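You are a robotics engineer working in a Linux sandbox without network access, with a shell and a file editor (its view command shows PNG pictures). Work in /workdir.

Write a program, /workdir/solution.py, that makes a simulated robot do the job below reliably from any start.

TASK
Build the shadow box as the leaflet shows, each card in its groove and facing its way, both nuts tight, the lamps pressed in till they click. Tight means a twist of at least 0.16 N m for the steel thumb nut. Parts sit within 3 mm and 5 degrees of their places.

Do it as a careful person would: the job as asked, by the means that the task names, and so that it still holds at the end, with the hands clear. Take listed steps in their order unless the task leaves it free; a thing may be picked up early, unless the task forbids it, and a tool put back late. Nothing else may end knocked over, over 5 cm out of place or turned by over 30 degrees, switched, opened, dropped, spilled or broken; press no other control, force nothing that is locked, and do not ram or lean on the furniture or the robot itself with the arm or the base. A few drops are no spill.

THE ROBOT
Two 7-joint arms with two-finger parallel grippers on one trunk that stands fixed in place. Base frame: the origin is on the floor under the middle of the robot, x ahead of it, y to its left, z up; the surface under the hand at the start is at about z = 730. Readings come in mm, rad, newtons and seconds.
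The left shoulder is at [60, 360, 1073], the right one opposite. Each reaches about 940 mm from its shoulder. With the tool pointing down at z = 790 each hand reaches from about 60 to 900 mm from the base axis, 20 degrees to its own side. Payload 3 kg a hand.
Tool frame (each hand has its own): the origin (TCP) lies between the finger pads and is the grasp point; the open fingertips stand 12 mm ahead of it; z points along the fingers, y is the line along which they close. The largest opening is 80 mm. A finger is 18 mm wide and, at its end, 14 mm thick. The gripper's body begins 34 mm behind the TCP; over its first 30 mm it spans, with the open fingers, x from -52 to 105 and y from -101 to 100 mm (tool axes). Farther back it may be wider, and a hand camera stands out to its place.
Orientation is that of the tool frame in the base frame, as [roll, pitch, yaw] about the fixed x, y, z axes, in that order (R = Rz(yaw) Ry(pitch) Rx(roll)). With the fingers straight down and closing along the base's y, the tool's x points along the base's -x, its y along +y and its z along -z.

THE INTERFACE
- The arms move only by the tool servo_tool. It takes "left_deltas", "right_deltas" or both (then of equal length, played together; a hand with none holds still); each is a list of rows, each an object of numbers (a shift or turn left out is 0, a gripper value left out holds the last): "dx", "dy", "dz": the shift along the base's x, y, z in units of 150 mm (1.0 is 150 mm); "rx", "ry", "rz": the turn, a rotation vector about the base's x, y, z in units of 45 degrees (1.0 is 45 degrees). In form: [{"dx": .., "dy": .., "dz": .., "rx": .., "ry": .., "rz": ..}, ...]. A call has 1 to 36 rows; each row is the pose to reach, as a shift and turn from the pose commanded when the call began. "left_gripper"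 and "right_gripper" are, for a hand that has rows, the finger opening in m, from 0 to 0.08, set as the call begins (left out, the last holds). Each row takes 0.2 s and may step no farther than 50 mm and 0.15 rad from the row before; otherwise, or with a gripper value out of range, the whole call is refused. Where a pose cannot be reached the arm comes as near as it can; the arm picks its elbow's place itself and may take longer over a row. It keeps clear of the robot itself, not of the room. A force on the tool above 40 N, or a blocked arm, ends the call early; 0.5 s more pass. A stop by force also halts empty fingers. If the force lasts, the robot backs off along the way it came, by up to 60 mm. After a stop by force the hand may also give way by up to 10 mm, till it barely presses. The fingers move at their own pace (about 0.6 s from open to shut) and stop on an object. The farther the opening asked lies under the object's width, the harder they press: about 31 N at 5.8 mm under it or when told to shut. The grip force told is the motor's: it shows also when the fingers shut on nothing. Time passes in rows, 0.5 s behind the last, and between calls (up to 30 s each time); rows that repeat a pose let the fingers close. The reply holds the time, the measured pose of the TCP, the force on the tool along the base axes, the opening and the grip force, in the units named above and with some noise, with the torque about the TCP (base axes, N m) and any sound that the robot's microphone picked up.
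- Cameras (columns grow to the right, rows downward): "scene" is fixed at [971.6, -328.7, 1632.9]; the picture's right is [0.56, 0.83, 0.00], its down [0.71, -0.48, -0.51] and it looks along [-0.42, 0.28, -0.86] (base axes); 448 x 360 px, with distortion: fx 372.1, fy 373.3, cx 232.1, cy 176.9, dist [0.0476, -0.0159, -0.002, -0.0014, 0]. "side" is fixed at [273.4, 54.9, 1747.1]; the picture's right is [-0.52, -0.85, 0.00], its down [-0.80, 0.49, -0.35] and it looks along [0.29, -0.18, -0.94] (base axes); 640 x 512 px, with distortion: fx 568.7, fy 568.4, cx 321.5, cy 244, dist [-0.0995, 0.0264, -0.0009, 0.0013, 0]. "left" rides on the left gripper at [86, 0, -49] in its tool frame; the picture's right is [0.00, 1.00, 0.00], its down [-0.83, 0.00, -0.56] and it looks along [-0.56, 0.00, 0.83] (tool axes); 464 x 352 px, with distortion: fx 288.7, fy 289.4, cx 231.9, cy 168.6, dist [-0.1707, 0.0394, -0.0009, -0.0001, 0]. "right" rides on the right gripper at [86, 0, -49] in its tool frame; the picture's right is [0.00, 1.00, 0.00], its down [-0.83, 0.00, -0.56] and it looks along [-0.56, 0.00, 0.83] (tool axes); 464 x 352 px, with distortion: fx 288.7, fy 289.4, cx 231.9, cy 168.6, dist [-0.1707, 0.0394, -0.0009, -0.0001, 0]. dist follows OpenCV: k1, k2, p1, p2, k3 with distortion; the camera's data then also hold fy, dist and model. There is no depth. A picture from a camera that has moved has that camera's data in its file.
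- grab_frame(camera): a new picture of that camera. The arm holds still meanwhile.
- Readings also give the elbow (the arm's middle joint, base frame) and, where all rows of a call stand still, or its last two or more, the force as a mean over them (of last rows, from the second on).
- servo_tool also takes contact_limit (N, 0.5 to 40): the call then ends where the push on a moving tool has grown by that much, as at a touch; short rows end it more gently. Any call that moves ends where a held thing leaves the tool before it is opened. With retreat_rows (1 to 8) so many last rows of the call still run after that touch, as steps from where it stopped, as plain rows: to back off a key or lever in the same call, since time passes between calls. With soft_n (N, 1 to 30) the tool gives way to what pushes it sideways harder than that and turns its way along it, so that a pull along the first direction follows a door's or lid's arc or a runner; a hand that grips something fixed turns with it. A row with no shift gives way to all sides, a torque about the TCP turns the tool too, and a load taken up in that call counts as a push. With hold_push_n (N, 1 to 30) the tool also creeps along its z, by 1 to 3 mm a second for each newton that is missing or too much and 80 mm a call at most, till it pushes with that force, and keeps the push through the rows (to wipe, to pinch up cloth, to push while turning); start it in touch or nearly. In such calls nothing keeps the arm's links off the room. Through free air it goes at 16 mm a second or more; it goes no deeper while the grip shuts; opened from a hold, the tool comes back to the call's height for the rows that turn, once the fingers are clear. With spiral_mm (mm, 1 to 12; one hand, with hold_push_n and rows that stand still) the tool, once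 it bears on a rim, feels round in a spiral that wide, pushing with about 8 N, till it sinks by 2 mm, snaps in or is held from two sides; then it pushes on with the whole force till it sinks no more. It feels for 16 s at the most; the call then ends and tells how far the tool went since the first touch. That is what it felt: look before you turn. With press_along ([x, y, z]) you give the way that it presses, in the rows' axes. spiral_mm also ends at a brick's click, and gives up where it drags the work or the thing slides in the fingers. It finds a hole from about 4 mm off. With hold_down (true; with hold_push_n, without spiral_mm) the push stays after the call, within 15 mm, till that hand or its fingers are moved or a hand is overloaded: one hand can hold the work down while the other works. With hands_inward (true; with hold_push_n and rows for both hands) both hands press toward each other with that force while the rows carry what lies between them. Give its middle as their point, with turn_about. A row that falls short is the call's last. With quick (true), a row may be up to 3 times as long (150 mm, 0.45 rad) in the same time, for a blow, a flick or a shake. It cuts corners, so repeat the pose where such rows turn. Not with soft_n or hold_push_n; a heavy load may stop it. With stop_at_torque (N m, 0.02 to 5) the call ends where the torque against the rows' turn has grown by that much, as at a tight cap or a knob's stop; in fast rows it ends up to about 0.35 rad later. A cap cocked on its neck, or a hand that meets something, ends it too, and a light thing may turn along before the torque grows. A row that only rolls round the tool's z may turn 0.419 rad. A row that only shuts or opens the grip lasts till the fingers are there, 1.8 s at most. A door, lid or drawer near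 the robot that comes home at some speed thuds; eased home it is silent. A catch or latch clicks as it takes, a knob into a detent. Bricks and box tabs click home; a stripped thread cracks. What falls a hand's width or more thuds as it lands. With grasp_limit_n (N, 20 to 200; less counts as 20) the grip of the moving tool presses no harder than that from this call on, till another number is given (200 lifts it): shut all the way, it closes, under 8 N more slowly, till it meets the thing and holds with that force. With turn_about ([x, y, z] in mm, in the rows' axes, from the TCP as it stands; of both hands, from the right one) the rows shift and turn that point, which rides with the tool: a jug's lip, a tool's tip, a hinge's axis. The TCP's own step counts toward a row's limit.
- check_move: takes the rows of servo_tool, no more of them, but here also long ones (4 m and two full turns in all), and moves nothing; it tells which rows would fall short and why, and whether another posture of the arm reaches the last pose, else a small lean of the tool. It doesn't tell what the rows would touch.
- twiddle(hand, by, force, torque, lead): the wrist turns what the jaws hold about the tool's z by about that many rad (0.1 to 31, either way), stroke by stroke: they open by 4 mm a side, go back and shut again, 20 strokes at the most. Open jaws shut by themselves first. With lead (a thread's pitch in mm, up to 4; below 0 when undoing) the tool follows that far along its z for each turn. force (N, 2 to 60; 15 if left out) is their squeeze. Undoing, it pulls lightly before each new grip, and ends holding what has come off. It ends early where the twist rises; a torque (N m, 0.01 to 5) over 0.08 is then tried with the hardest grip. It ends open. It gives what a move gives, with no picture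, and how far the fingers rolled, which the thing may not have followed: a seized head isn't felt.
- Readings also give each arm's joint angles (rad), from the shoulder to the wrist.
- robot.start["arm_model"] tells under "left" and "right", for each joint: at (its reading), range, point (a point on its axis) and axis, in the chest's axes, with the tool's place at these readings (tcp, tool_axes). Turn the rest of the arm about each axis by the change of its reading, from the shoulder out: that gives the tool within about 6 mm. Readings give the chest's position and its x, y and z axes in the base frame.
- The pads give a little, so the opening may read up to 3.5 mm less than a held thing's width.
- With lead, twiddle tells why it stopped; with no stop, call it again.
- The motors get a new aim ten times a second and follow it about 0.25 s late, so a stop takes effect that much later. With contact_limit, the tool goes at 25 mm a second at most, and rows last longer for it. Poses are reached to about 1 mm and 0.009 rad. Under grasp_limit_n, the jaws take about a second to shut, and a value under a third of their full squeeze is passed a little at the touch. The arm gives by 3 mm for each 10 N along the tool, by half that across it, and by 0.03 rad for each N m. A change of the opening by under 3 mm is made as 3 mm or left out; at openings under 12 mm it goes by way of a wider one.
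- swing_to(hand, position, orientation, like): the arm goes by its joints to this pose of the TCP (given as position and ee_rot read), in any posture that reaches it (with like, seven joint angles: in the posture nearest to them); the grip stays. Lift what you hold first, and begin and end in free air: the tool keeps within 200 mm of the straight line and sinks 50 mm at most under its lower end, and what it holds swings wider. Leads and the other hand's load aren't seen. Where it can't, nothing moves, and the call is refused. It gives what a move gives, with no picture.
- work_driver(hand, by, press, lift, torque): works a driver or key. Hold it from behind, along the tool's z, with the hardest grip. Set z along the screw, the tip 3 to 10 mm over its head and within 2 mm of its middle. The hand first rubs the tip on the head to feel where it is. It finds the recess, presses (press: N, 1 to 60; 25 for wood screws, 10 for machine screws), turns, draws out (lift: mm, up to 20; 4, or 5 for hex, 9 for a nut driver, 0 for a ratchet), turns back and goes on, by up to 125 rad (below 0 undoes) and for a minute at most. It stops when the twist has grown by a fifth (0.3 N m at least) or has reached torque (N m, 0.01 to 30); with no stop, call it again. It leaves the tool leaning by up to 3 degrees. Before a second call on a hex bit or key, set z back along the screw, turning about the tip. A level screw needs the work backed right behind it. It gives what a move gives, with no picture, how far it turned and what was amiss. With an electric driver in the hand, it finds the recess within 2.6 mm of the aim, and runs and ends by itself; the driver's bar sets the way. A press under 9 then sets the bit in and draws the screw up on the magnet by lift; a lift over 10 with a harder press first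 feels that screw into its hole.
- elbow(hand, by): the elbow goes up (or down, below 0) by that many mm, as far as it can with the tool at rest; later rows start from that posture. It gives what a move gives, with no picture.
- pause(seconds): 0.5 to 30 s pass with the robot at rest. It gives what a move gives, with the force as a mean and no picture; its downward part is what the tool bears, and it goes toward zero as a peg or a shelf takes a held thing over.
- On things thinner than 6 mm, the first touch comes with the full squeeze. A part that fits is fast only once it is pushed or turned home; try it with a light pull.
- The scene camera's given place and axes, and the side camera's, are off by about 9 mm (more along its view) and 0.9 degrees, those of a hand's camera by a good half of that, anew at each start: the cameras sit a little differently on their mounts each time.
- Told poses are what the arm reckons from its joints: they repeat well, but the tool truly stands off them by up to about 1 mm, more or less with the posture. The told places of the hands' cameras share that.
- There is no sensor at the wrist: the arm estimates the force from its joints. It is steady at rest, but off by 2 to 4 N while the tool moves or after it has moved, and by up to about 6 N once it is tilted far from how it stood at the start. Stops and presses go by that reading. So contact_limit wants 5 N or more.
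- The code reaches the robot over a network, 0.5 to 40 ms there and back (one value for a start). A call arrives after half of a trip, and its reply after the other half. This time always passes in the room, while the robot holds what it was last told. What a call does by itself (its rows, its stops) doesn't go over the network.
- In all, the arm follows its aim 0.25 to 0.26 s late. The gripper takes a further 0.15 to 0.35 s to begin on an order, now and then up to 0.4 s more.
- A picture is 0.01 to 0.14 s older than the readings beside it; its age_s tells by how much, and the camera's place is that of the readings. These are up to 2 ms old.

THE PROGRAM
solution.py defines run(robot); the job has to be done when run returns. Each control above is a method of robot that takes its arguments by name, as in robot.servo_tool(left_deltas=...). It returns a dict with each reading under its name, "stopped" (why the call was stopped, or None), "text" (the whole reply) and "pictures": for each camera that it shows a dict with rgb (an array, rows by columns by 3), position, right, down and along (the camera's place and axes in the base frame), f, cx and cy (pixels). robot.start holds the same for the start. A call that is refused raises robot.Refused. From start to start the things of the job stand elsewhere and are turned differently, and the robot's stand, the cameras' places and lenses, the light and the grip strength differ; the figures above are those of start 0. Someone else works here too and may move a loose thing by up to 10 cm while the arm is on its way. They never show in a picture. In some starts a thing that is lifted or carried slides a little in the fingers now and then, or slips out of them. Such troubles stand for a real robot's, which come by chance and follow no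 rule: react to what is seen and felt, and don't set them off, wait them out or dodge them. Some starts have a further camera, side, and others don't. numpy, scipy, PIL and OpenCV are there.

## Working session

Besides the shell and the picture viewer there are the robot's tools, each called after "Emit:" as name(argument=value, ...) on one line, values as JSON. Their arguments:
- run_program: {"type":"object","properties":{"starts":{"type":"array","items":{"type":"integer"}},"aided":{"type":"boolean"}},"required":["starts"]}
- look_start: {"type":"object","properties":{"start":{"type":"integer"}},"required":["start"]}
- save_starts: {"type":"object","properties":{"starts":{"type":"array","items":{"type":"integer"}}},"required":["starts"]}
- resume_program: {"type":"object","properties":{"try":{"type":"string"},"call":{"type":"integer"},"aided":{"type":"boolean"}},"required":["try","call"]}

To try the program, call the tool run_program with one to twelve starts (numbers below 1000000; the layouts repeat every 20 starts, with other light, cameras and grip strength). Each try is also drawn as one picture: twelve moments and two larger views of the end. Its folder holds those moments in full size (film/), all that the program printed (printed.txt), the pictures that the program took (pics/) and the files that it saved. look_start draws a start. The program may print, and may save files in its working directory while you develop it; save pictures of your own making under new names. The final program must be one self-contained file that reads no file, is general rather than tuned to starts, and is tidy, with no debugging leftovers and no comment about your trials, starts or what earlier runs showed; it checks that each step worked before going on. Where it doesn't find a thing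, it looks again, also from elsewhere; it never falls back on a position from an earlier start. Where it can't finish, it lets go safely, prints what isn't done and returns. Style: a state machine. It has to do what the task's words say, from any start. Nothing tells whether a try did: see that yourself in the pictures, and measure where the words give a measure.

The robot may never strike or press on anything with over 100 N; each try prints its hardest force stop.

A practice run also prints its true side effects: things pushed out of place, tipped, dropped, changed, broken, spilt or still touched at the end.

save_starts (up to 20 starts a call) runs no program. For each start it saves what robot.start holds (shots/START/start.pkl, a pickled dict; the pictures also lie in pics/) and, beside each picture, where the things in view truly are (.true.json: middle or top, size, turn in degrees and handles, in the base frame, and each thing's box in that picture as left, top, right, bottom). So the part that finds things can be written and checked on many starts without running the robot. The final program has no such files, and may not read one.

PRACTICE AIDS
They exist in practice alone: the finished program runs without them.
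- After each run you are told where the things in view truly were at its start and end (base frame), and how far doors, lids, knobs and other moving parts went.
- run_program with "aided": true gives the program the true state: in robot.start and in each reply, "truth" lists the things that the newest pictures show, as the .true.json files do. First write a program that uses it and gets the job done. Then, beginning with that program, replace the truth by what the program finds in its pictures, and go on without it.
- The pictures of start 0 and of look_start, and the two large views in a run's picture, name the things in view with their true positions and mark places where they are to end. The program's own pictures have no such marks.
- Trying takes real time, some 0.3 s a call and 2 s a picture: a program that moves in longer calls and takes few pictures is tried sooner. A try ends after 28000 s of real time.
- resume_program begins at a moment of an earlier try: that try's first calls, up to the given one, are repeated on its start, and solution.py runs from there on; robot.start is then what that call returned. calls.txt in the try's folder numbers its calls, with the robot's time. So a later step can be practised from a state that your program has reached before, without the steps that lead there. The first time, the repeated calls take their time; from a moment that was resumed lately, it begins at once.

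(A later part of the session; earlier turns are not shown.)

Emit:
run_program(starts=[0,5,6,13,15,17], aided=true)

```text
start 0: the program ran to its end; ended at 116 s after 75 calls; force stops 0; side effects: none; picture: runs/015_start0/film.png
truly, at the start (base frame, mm): clear pane middle [675.0, 160.0, 789.0], turned -90.0 degrees; white scene card middle [567.0, 160.0, 789.0], turned -90.0 degrees; red scene card middle [495.0, 160.0, 789.0], turned -90.0 degrees; green scene card middle [711.0, 160.0, 789.0], turned -90.0 degrees; teal scene card middle [603.0, 160.0, 789.0], turned -90.0 degrees; grey scene card middle [531.0, 160.0, 789.0], turned -90.0 degrees; gold scene card middle [639.0, 160.0, 789.0], turned -90.0 degrees; blue scene card middle [747.0, 160.0, 789.0], turned -90.0 degrees; shadow box lid middle [668.0, -305.0, 751.0], turned 5.0 degrees; steel thumb nut middle [508.0, -328.0, 745.0], turned -26.0 degrees; push-in lamp middle [747.0, -115.0, 750.0], turned 135.0 degrees; steel thumb nut middle [499.0, -65.0, 745.0], turned -123.0 degrees; push-in lamp middle [472.0, -270.0, 750.0], turned -122.0 degrees; shadow box case middle [638.0, -55.0, 803.0], turned -90.0 degrees; shadow box project board middle [727.0, -55.0, 749.0], turned -90.0 degrees; shadow box leaflet middle [906.0, -55.0, 872.0], turned -90.0 degrees
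truly, at the end (base frame, mm): clear pane middle [675.0, 160.0, 789.0], turned -90.0 degrees; white scene card middle [567.0, 160.0, 789.0], turned -90.0 degrees; red scene card middle [495.0, 160.0, 789.0], turned -90.0 degrees; green scene card middle [711.0, 160.0, 789.0], turned -90.0 degrees; teal scene card middle [603.0, 160.0, 789.0], turned -90.0 degrees; grey scene card middle [531.0, 160.0, 789.0], turned -90.0 degrees; gold scene card middle [639.0, 160.0, 789.0], turned -90.0 degrees; blue scene card middle [747.0, 160.0, 789.0], turned -90.0 degrees; shadow box lid middle [668.0, -305.0, 751.0], turned 5.0 degrees; steel thumb nut middle [508.0, -328.0, 745.0], turned -26.0 degrees; push-in lamp middle [711.0, -156.0, 750.0], turned 155.0 degrees; steel thumb nut middle [499.0, -65.0, 745.0], turned -123.0 degrees; push-in lamp middle [470.0, -270.0, 750.0], turned 176.0 degrees; shadow box case middle [638.0, -55.0, 803.0], turned -90.0 degrees; shadow box project board middle [727.0, -55.0, 749.0], turned -90.0 degrees; shadow box leaflet middle [906.0, -55.0, 872.0], turned -90.0 degrees
 # 52 t 86.6 [126.4 -77.4 100.4 127.1   0.1  -0. ] F [0.7 2.  0.5] T [-0.15, 0.01, -0.06] w 1.9 g 31.1 | None
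    lamp [(array([100. , -62.8,  11.2]), 90, -163.0), (array([-166.5, -214.6,   11.2]), 90, 176.0)]
 # 54 t 88.1 [127.1 -98.1  99.5 127.    0.    0. ] F [-0.7  1.5  0.4] T [-0.1, 0.0, -0.03] w 1.9 g 31.0 | None
    lamp [(array([ 88. , -66.8,  11.2]), 90, -163.0), (array([-166.5, -214.6,   11.2]), 90, 176.0)]
 # 56 t 89.6 [ 126.6 -118.3  100.   127.     0.1    0. ] F [0.1 1.1 0.2] T [-0.01, 0.14, -0.01] w 1.9 g 31.3 | None
    lamp [(array([ 83.1, -80.8,  11.2]), 90, -164.0), (array([-166.5, -214.6,   11.2]), 90, 176.0)]
 # 58 t 91.1 [ 126.6 -139.1   99.9  127.1    0.1    0. ] F [-0.4  0.5 -0.1] T [0.07, 0.11, -0.13] w 1.9 g 30.9 | None
    lamp [(array([ 78.1, -90.8,  11.2]), 90, 176.0), (array([-166.5, -214.6,   11.2]), 90, 176.0)]
 # 60 t 92.8 [ 126.9 -159.5   99.7  127.     0.1    0. ] F [0.1 1.7 0.1] T [0.05, 0.13, -0.06] w 1.9 g 30.8 | None
    lamp [(array([ 74.1, -99.8,  11.2]), 90, 155.0), (array([-166.5, -214.6,   11.2]), 90, 176.0)]
   down [-0.5  0.1  0.4  0.1  0.1  0. ]
parts [('nut', array([-139.2,  -10.8]), 0), ('nut', array([-129.7, -274.6]), 0), ('lamp', array([-166.5, -207. ]), -95), ('lamp', array([  69.8, -108.8]), 64)] lid [  30.3 -250.3    6. ] 95.34690788378802
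Not done: blue card, gold card, grey card, teal card, green card, red card, white card, pane, lid, right nut, left nut, left lamp, right lamp

start 5: the program ran to its end; ended at 142 s after 85 calls; force stops 0; side effects: none; picture: runs/015_start5/film.png
truly, at the start (base frame, mm): clear pane middle [575.0, 260.0, 789.0], turned -90.0 degrees; white scene card middle [467.0, 260.0, 789.0], turned -90.0 degrees; red scene card middle [395.0, 260.0, 789.0], turned -90.0 degrees; green scene card middle [611.0, 260.0, 789.0], turned -90.0 degrees; teal scene card middle [503.0, 260.0, 789.0], turned -90.0 degrees; grey scene card middle [431.0, 260.0, 789.0], turned -90.0 degrees; gold scene card middle [539.0, 260.0, 789.0], turned -90.0 degrees; blue scene card middle [647.0, 260.0, 789.0], turned -90.0 degrees; shadow box lid middle [598.0, -170.0, 751.0], turned -90.0 degrees; steel thumb nut middle [407.0, -56.0, 745.0], turned 66.0 degrees; push-in lamp middle [683.0, 2.0, 750.0], turned 31.0 degrees; steel thumb nut middle [368.0, -159.0, 745.0], turned -46.0 degrees; push-in lamp middle [470.0, -95.0, 750.0], turned -18.0 degrees; shadow box case middle [538.0, 45.0, 803.0], turned -90.0 degrees; orange peg stamp middle [704.0, -312.0, 758.0], turned -90.0 degrees; shadow box leaflet middle [806.0, 45.0, 872.0], turned -90.0 degrees
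truly, at the end (base frame, mm): clear pane middle [575.0, 260.0, 789.0], turned -90.0 degrees; white scene card middle [467.0, 260.0, 789.0], turned -90.0 degrees; red scene card middle [395.0, 260.0, 789.0], turned -90.0 degrees; green scene card middle [611.0, 260.0, 789.0], turned -90.0 degrees; teal scene card middle [503.0, 260.0, 789.0], turned -90.0 degrees; grey scene card middle [431.0, 260.0, 789.0], turned -90.0 degrees; gold scene card middle [539.0, 260.0, 789.0], turned -90.0 degrees; blue scene card middle [647.0, 260.0, 789.0], turned -90.0 degrees; shadow box lid middle [598.0, -205.0, 751.0], turned 0.0 degrees; steel thumb nut middle [407.0, -56.0, 745.0], turned 66.0 degrees; push-in lamp middle [654.0, -99.0, 750.0], turned -109.0 degrees; steel thumb nut middle [368.0, -159.0, 745.0], turned -46.0 degrees; push-in lamp middle [471.0, -93.0, 750.0], turned 71.0 degrees; shadow box case middle [538.0, 45.0, 803.0], turned -90.0 degrees; shadow box project board middle [627.0, 45.0, 749.0], turned -90.0 degrees; shadow box leaflet middle [806.0, 45.0, 872.0], turned -90.0 degrees
   down [ 0.8 -0.4 -0.2  0.3  0.1  0.3]
 # 62 t 107.9 [127.2  -8.5  99.  126.8   0.1   0.1] F [ 0.5  1.6 -1.3] T [-0.25, 0.29, 0.1] w 1.9 g 23.8 | None
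    lamp [(array([134.9, -53.2,  11. ]), 90, 96.0), (array([ -68.1, -138.3,   11. ]), 90, 71.0)]
 # 64 t 109.9 [127.1 -38.8  99.1 126.8   0.1   0.1] F [-0.7  1.9 -2. ] T [-0.29, 0.19, 0.04] w 1.9 g 23.9 | None
    lamp [(array([128.9, -76.2,  11. ]), 90, -98.0), (array([ -68.1, -138.3,   11. ]), 90, 71.0)]
 # 66 t 111.8 [127.6 -68.8  99.7 126.8   0.1   0.1] F [-0.1  2.9 -2. ] T [-0.41, 0.25, 0.14] w 1.9 g 24.3 | None
    lamp [(array([125.9, -98.2,  11. ]), 90, 81.0), (array([ -68.1, -138.3,   11. ]), 90, 71.0)]
 # 68 t 113.8 [127.3 -98.9  99.  126.8   0.1   0.1] F [-1.5  1.6 -1.2] T [-0.25, 0.13, 0.06] w 1.9 g 24.4 | None
    lamp [(array([ 120.9, -125.2,   11. ]), 90, 80.0), (array([ -68.1, -138.3,   11. ]), 90, 71.0)]
 # 70 t 115.8 [ 127.5 -129.    99.3  126.8    0.1    0.1] F [-1.2  0.3 -0.2] T [-0.16, 0.16, 0.03] w 1.9 g 24.6 | None
    lamp [(array([ 114.9, -144.2,   11. ]), 90, -109.0), (array([ -68.1, -138.3,   11. ]), 90, 71.0)]
   down [ 0.4 -0.7 -0.   0.   0.   0.4]
parts [('nut', array([-169.8, -204. ]), 0), ('nut', array([-131.3, -101. ]), 0), ('lamp', array([ -76.2, -135.2]), -18), ('lamp', array([ 107. , -141.2]), -19)] lid [  60.5 -251.2    6. ] 90.3864380432344
Not done: blue card, gold card, grey card, teal card, green card, red card, white card, pane, lid, right nut, left nut, left lamp, right lamp

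start 6: the program ran to its end; ended at 133 s after 84 calls; force stops 0; side effects: none; picture: runs/015_start6/film.png
truly, at the start (base frame, mm): clear pane middle [525.0, 210.0, 789.0], turned -90.0 degrees; white scene card middle [417.0, 210.0, 789.0], turned -90.0 degrees; red scene card middle [345.0, 210.0, 789.0], turned -90.0 degrees; green scene card middle [561.0, 210.0, 789.0], turned -90.0 degrees; teal scene card middle [453.0, 210.0, 789.0], turned -90.0 degrees; grey scene card middle [381.0, 210.0, 789.0], turned -90.0 degrees; gold scene card middle [489.0, 210.0, 789.0], turned -90.0 degrees; blue scene card middle [597.0, 210.0, 789.0], turned -90.0 degrees; shadow box lid middle [548.0, -220.0, 751.0], turned -90.0 degrees; steel thumb nut middle [346.0, -220.0, 745.0], turned -21.0 degrees; push-in lamp middle [380.0, 52.0, 750.0], turned -137.0 degrees; steel thumb nut middle [605.0, -106.0, 745.0], turned 63.0 degrees; push-in lamp middle [428.0, -227.0, 750.0], turned 134.0 degrees; shadow box case middle [488.0, -5.0, 803.0], turned -90.0 degrees; shadow box project board middle [577.0, -5.0, 749.0], turned -90.0 degrees; shadow box leaflet middle [756.0, -5.0, 872.0], turned -90.0 degrees
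truly, at the end (base frame, mm): clear pane middle [525.0, 210.0, 789.0], turned -90.0 degrees; white scene card middle [417.0, 210.0, 789.0], turned -90.0 degrees; red scene card middle [345.0, 209.0, 789.0], turned -90.0 degrees; green scene card middle [561.0, 210.0, 789.0], turned -90.0 degrees; teal scene card middle [453.0, 210.0, 789.0], turned -90.0 degrees; grey scene card middle [381.0, 210.0, 789.0], turned -90.0 degrees; gold scene card middle [489.0, 210.0, 789.0], turned -90.0 degrees; blue scene card middle [597.0, 210.0, 789.0], turned -90.0 degrees; shadow box lid middle [547.0, -256.0, 751.0], turned 0.0 degrees; steel thumb nut middle [346.0, -220.0, 745.0], turned -21.0 degrees; push-in lamp middle [381.0, 51.0, 750.0], turned -47.0 degrees; steel thumb nut middle [583.0, -137.0, 745.0], turned 59.0 degrees; push-in lamp middle [429.0, -226.0, 750.0], turned 46.0 degrees; shadow box case middle [488.0, -5.0, 803.0], turned -90.0 degrees; shadow box project board middle [577.0, -5.0, 749.0], turned -90.0 degrees; shadow box leaflet middle [756.0, -5.0, 872.0], turned -90.0 degrees
   down [ 0.1  0.6 -0.3  0.1  0.1 -0. ]
 # 61 t 103.8 [127.3 -99.   99.2 127.1   0.   -0. ] F [-0.5  1.1 -0.1] T [-0.04, -0.2, -0.08] w 2.0 g 24.7 | None
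    nut [(array([-142. , -214.4,    6.1]), 0, -21.0), (array([ 114.7, -102.9,    6.1]), 0, 59.0)]
 # 63 t 105.0 [ 127.3 -112.7   99.   127.     0.    -0. ] F [-1.1  1.3  0. ] T [-0.08, -0.2, -0.08] w 2.0 g 24.9 | None
    nut [(array([-142. , -214.4,    6.1]), 0, -21.0), (array([ 109.7, -109.9,    6.1]), 0, 59.0)]
 # 65 t 106.1 [ 126.8 -125.5   98.6  127.    -0.1   -0. ] F [-1.2 -0.1  1. ] T [-0.02, -0.13, 0.21] w 2.0 g 24.9 | None
    nut [(array([-142. , -214.4,    6.1]), 0, -21.0), (array([ 104.8, -116.9,    6.1]), 0, 59.0)]
 # 67 t 107.3 [ 126.9 -139.4   99.5  127.     0.    -0. ] F [-0.6  0.7  0.3] T [-0.01, -0.21, 0.01] w 2.0 g 24.8 | None
    nut [(array([-142. , -214.4,    6.1]), 0, -21.0), (array([  99.8, -124. ,    6.1]), 0, 59.0)]
 # 69 t 108.5 [ 127.7 -153.    99.   127.    -0.1   -0. ] F [ 0.  -0.7  0.1] T [-0.02, -0.03, 0.15] w 2.0 g 24.7 | None
    nut [(array([-142. , -214.4,    6.1]), 0, -21.0), (array([  94.8, -131. ,    6.1]), 0, 59.0)]
   down [ 0.2 -0.1 -0.1  0.2 -0.2  0. ]
parts [('nut', array([-141.7, -216. ]), 0), ('nut', array([  95.4, -132.4]), 0), ('lamp', array([ -51. , -228.5]), 137), ('lamp', array([-99.5,  61.5]), -138)] lid [  59.5 -251.7    6. ] 90.17394042569649
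Not done: blue card, gold card, grey card, teal card, green card, red card, white card, pane, lid, right nut, left nut, left lamp, right lamp

start 13: the program ran to its end; ended at 271 s after 173 calls; force stops 0; side effects: none; picture: runs/015_start13/film.png
truly, at the start (base frame, mm): clear pane middle [575.0, 210.0, 789.0], turned -90.0 degrees; white scene card middle [467.0, 210.0, 789.0], turned -90.0 degrees; red scene card middle [395.0, 210.0, 789.0], turned -90.0 degrees; green scene card middle [611.0, 210.0, 789.0], turned -90.0 degrees; teal scene card middle [503.0, 210.0, 789.0], turned -90.0 degrees; grey scene card middle [431.0, 210.0, 789.0], turned -90.0 degrees; gold scene card middle [539.0, 210.0, 789.0], turned -90.0 degrees; blue scene card middle [647.0, 210.0, 789.0], turned -90.0 degrees; shadow box lid middle [598.0, -220.0, 751.0], turned -90.0 degrees; steel thumb nut middle [372.0, -208.0, 745.0], turned -16.0 degrees; push-in lamp middle [463.0, -231.0, 750.0], turned -105.0 degrees; steel thumb nut middle [671.0, 90.0, 745.0], turned 172.0 degrees; push-in lamp middle [643.0, -63.0, 750.0], turned 70.0 degrees; shadow box case middle [538.0, -5.0, 803.0], turned -90.0 degrees; shadow box leaflet middle [806.0, -5.0, 872.0], turned -90.0 degrees; shadow box project board middle [627.0, -5.0, 749.0], turned -90.0 degrees
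truly, at the end (base frame, mm): clear pane middle [575.0, 210.0, 789.0], turned -90.0 degrees; white scene card middle [467.0, 210.0, 789.0], turned -90.0 degrees; red scene card middle [395.0, 208.0, 789.0], turned -90.0 degrees; green scene card middle [611.0, 210.0, 789.0], turned -90.0 degrees; teal scene card middle [503.0, 210.0, 789.0], turned -90.0 degrees; grey scene card middle [431.0, 210.0, 789.0], turned -90.0 degrees; gold scene card middle [539.0, 210.0, 789.0], turned -90.0 degrees; blue scene card middle [647.0, 210.0, 789.0], turned -90.0 degrees; shadow box lid middle [595.0, -257.0, 751.0], turned 0.0 degrees; steel thumb nut middle [372.0, -208.0, 745.0], turned -17.0 degrees; push-in lamp middle [462.0, -231.0, 750.0], turned 165.0 degrees; steel thumb nut middle [699.0, -128.0, 745.0], turned -150.0 degrees; push-in lamp middle [678.0, -174.0, 750.0], turned -90.0 degrees; shadow box case middle [538.0, -5.0, 803.0], turned -90.0 degrees; shadow box project board middle [627.0, -5.0, 749.0], turned -90.0 degrees; shadow box leaflet middle [807.0, -5.0, 872.0], turned -90.0 degrees
 # 96 t 155.3 [127.6 -18.8  99.8 126.8  -0.3   0. ] F [0.6 2.  0.6] T [-0.21, 0.1, 0.03] w 2.1 g 38.1 | None
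    lamp [(array([ -75.5, -225. ,   10.9]), 90, 165.0), (array([158.1, -91.3,  10.9]), 90, 155.0)]
 # 98 t 156.6 [126.9 -38.3  99.9 126.8  -0.3  -0.1] F [0.7 1.5 0. ] T [-0.17, 0.09, -0.01] w 2.1 g 37.6 | None
    lamp [(array([ -75.5, -225. ,   10.9]), 90, 165.0), (array([ 152.1, -107.3,   10.9]), 90, 140.0)]
 # 100 t 157.9 [127.3 -58.9 100.4 126.8  -0.3  -0.1] F [0.7 0.6 1. ] T [-0.1, 0.13, -0.02] w 2.1 g 37.8 | None
    lamp [(array([ -75.5, -225. ,   10.9]), 90, 165.0), (array([ 145.2, -117.3,   10.9]), 90, 127.0)]
 # 102 t 159.2 [126.6 -78.  100.1 126.8  -0.3  -0.1] F [0.6 2.3 1.7] T [-0.37, 0.18, -0.01] w 2.1 g 38.2 | None
    lamp [(array([ -75.5, -225. ,   10.9]), 90, 165.0), (array([ 137.2, -127.3,   10.9]), 90, 114.0)]
 # 104 t 160.6 [126.8 -97.5  99.8 126.8  -0.3  -0.1] F [0.6 0.5 2. ] T [-0.15, 0.04, 0.05] w 2.1 g 37.9 | None
    lamp [(array([ -75.5, -225. ,   10.9]), 90, 165.0), (array([ 130.2, -135.3,   10.9]), 90, 95.0)]
   down [-0.  -0.2  0.9  0.1 -0.1  0.2]
 # 130 t 207.4 [126.8  63.3  99.6  53.   -0.3   0.1] F [0.4 0.7 0.9] T [-0.1, 0.13, -0.06] w 2.1 g 37.8 | None
    nut [(array([-165.6, -202.3,    5.9]), 0, -17.0), (array([149.5,  71.7,   5.9]), 0, -150.0)]
 # 132 t 210.1 [127.   10.5  99.9  53.2  -0.3   0.3] F [0.2 1.7 2.1] T [-0.07, 0.18, -0.01] w 2.1 g 38.1 | None
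    nut [(array([-165.6, -202.3,    5.9]), 0, -17.0), (array([158.7,  34.7,   6.9]), 0, -149.0)]
 # 134 t 212.8 [127.2 -41.8  99.6  53.2  -0.3   0.2] F [0.6 0.2 0.3] T [-0.01, 0.2, -0.1] w 2.1 g 37.8 | None
    nut [(array([-165.6, -202.3,    5.9]), 0, -17.0), (array([159.8, -18.2,   6.9]), 1, -149.0)]
 # 136 t 215.5 [126.6 -94.4  99.5  53.1  -0.3   0.2] F [1.1 2.9 1.6] T [-0.25, 0.28, 0.03] w 2.1 g 37.8 | None
    nut [(array([-165.6, -202.3,    5.9]), 0, -17.0), (array([160. , -69.2,   5.9]), 0, -150.0)]
 # 138 t 218.3 [ 127.2 -146.9   99.5   53.2   -0.3    0.2] F [0.9 2.8 1.1] T [-0.18, 0.21, -0.01] w 2.1 g 38.1 | None
    nut [(array([-165.6, -202.3,    5.9]), 0, -17.0), (array([ 161.2, -121.2,    6.9]), 0, -149.0)]
   down [-0.5  0.5  0.1  0.1 -0.4  0.1]
parts [('nut', array([-165.1, -203.1]), 0), ('lamp', array([ -72.5, -216.8]), -105), ('lamp', array([ 131.2, -168.8]), 0)] lid [  58.3 -252.5    6. ] 90.01159746378566
Not done: blue card, gold card, grey card, teal card, green card, red card, white card, pane, lid, right nut, left nut, left lamp, right lamp

start 15: the program ran to its end; ended at 140 s after 86 calls; force stops 0; side effects: none; picture: runs/015_start15/film.png
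truly, at the start (base frame, mm): clear pane middle [625.0, 310.0, 789.0], turned -90.0 degrees; white scene card middle [517.0, 310.0, 789.0], turned -90.0 degrees; red scene card middle [445.0, 310.0, 789.0], turned -90.0 degrees; green scene card middle [661.0, 310.0, 789.0], turned -90.0 degrees; teal scene card middle [553.0, 310.0, 789.0], turned -90.0 degrees; grey scene card middle [481.0, 310.0, 789.0], turned -90.0 degrees; gold scene card middle [589.0, 310.0, 789.0], turned -90.0 degrees; blue scene card middle [697.0, 310.0, 789.0], turned -90.0 degrees; shadow box lid middle [648.0, -120.0, 751.0], turned -90.0 degrees; steel thumb nut middle [423.0, -33.0, 745.0], turned -179.0 degrees; push-in lamp middle [543.0, -172.0, 750.0], turned 168.0 degrees; steel thumb nut middle [695.0, 64.0, 745.0], turned 31.0 degrees; push-in lamp middle [423.0, 99.0, 750.0], turned -112.0 degrees; shadow box leaflet middle [856.0, 95.0, 872.0], turned -90.0 degrees; shadow box case middle [588.0, 95.0, 803.0], turned -90.0 degrees; shadow box project board middle [677.0, 95.0, 749.0], turned -90.0 degrees
truly, at the end (base frame, mm): clear pane middle [625.0, 310.0, 789.0], turned -90.0 degrees; white scene card middle [517.0, 310.0, 789.0], turned -90.0 degrees; red scene card middle [445.0, 311.0, 789.0], turned -90.0 degrees; green scene card middle [661.0, 310.0, 789.0], turned -90.0 degrees; teal scene card middle [553.0, 310.0, 789.0], turned -90.0 degrees; grey scene card middle [481.0, 310.0, 789.0], turned -90.0 degrees; gold scene card middle [589.0, 310.0, 789.0], turned -90.0 degrees; blue scene card middle [697.0, 310.0, 789.0], turned -90.0 degrees; shadow box lid middle [669.0, -154.0, 751.0], turned 0.0 degrees; steel thumb nut middle [423.0, -33.0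, 745.0], turned -179.0 degrees; push-in lamp middle [544.0, -171.0, 750.0], turned 82.0 degrees; steel thumb nut middle [660.0, -11.0, 745.0], turned 0.0 degrees; push-in lamp middle [424.0, 98.0, 750.0], turned -23.0 degrees; shadow box case middle [588.0, 95.0, 803.0], turned -90.0 degrees; shadow box project board middle [677.0, 95.0, 749.0], turned -90.0 degrees; shadow box leaflet middle [856.0, 95.0, 872.0], turned -90.0 degrees
   down [ 0.1 -0.  -0.1 -0.3  0.1 -0.1]
 # 62 t 107.6 [126.9 -56.1  99.6 127.1   0.   -0.1] F [0.4 2.5 0.2] T [-0.41, 0.08, 0.1] w 1.9 g 29.8 | None
    nut [(array([-164.5, -129.1,    6. ]), 0, -179.0), (array([100.6, -41.4,   6. ]), 0, 15.0)]
 # 64 t 109.4 [126.9 -83.9  99.1 127.1   0.   -0.1] F [ 1.4  1.6 -1. ] T [-0.14, 0.19, 0.07] w 1.9 g 29.9 | None
    nut [(array([-164.5, -129.1,    6. ]), 0, -179.0), (array([ 89.6, -56.4,   6. ]), 0, 15.0)]
 # 66 t 111.2 [ 126.8 -110.4   99.7  127.1    0.    -0.2] F [ 2.6 -0.5 -0.8] T [0.09, 0.13, -0.03] w 1.9 g 30.3 | None
    nut [(array([-164.5, -129.1,    6. ]), 0, -179.0), (array([ 85.6, -74.4,   7. ]), 0, 15.0)]
 # 68 t 113.0 [ 127.2 -138.4   99.7  127.1    0.    -0.1] F [ 0.4 -0.1 -0.4] T [-0.16, 0.12, -0.07] w 1.9 g 30.2 | None
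    nut [(array([-164.5, -129.1,    6. ]), 0, -179.0), (array([ 80.5, -97.4,   6. ]), 0, 13.0)]
 # 70 t 114.8 [ 126.7 -165.5   99.6  127.1    0.    -0.1] F [ 2.3  1.4 -0.7] T [-0.11, 0.18, 0.12] w 1.9 g 30.1 | None
    nut [(array([-164.5, -129.1,    6. ]), 0, -179.0), (array([  72.5, -107.4,    6. ]), 0, -1.0)]
   down [-0.   0.7  0.5  0.  -0.1 -0.1]
parts [('nut', array([-165.7, -128.1]), 0), ('nut', array([  72.1, -106. ]), 0), ('lamp', array([-160.2,   12.5]), -114), ('lamp', array([ -34.8, -267.8]), 172)] lid [  80.2 -249.8    6. ] 89.84551184097248
Not done: blue card, gold card, grey card, teal card, green card, red card, white card, pane, lid, right nut, left nut, left lamp, right lamp

start 17: the program ran to its end; ended at 118 s after 73 calls; force stops 0; side effects: none; picture: runs/015_start17/film.png
truly, at the start (base frame, mm): clear pane middle [525.0, 210.0, 789.0], turned -90.0 degrees; white scene card middle [417.0, 210.0, 789.0], turned -90.0 degrees; red scene card middle [345.0, 210.0, 789.0], turned -90.0 degrees; green scene card middle [561.0, 210.0, 789.0], turned -90.0 degrees; teal scene card middle [453.0, 210.0, 789.0], turned -90.0 degrees; grey scene card middle [381.0, 210.0, 789.0], turned -90.0 degrees; gold scene card middle [489.0, 210.0, 789.0], turned -90.0 degrees; blue scene card middle [597.0, 210.0, 789.0], turned -90.0 degrees; shadow box lid middle [487.0, -242.0, 751.0], turned -171.0 degrees; steel thumb nut middle [371.0, -86.0, 745.0], turned -143.0 degrees; push-in lamp middle [321.0, -223.0, 750.0], turned 161.0 degrees; steel thumb nut middle [628.0, -47.0, 745.0], turned -179.0 degrees; push-in lamp middle [316.0, -70.0, 750.0], turned 130.0 degrees; shadow box leaflet middle [756.0, -5.0, 872.0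], turned -90.0 degrees; orange peg stamp middle [654.0, -362.0, 758.0], turned -90.0 degrees; shadow box case middle [488.0, -5.0, 803.0], turned -90.0 degrees
truly, at the end (base frame, mm): clear pane middle [525.0, 210.0, 789.0], turned -90.0 degrees; white scene card middle [417.0, 210.0, 789.0], turned -90.0 degrees; red scene card middle [345.0, 211.0, 789.0], turned -90.0 degrees; green scene card middle [561.0, 210.0, 789.0], turned -90.0 degrees; teal scene card middle [453.0, 210.0, 789.0], turned -90.0 degrees; grey scene card middle [381.0, 210.0, 789.0], turned -90.0 degrees; gold scene card middle [489.0, 210.0, 789.0], turned -90.0 degrees; blue scene card middle [597.0, 210.0, 789.0], turned -90.0 degrees; shadow box lid middle [487.0, -242.0, 751.0], turned -171.0 degrees; steel thumb nut middle [371.0, -86.0, 745.0], turned -143.0 degrees; push-in lamp middle [321.0, -221.0, 750.0], turned 72.0 degrees; steel thumb nut middle [584.0, -109.0, 745.0], turned 149.0 degrees; push-in lamp middle [317.0, -69.0, 750.0], turned 41.0 degrees; shadow box case middle [488.0, -5.0, 803.0], turned -90.0 degrees; shadow box project board middle [577.0, -5.0, 749.0], turned -90.0 degrees; shadow box leaflet middle [756.0, -5.0, 872.0], turned -90.0 degrees
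 # 50 t 85.2 [126.9 -21.6  98.6 126.9   0.1   0. ] F [ 1.3  1.2 -1. ] T [-0.03, 0.13, 0.02] w 2.0 g 27.8 | None
    nut [(array([-115.6,  -80.8,    6.7]), 0, -143.0), (array([133.4, -52.7,   6.7]), 0, 157.0)]
 # 52 t 86.9 [126.8 -46.7  98.8 127.    0.1   0. ] F [ 0.3  0.2 -0.4] T [0.06, -0.06, -0.01] w 2.0 g 28.4 | None
    nut [(array([-115.6,  -80.8,    6.7]), 0, -143.0), (array([124.4, -64.7,   6.7]), 0, 150.0)]
 # 54 t 88.7 [126.9 -71.7  98.9 126.9   0.1   0. ] F [ 0.8  1.1 -1.2] T [-0.08, 0.2, 0.07] w 2.0 g 27.8 | None
    nut [(array([-115.6,  -80.8,    6.7]), 0, -143.0), (array([115.4, -77.7,   6.7]), 0, 150.0)]
 # 56 t 90.5 [127.  -97.6  98.6 126.9   0.1   0. ] F [ 0.6  1.1 -2. ] T [-0.15, 0.1, -0.11] w 2.0 g 28.1 | None
    nut [(array([-115.6,  -80.8,    6.7]), 0, -143.0), (array([106.4, -90.7,   6.7]), 0, 150.0)]
 # 58 t 92.2 [ 127.3 -122.5   99.2  126.9    0.1    0. ] F [ 1.6  0.  -1.3] T [0.03, 0.15, 0.14] w 2.0 g 27.8 | None
    nut [(array([-115.6,  -80.8,    6.7]), 0, -143.0), (array([  97.4, -103.7,    6.7]), 0, 149.0)]
   down [ 0.7  0.6  0.6 -0.4  0.  -0.1]
parts [('nut', array([-117.6,  -81.5]), 0), ('nut', array([  96.1, -104.4]), 0), ('lamp', array([-164.8,  -72.2]), 132), ('lamp', array([-157.5, -219.5]), 162)] lid [  -0.8 -236.8    6. ] -81.13821397411196
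Not done: blue card, gold card, grey card, teal card, green card, red card, white card, pane, lid, right nut, left nut, left lamp, right lamp
```

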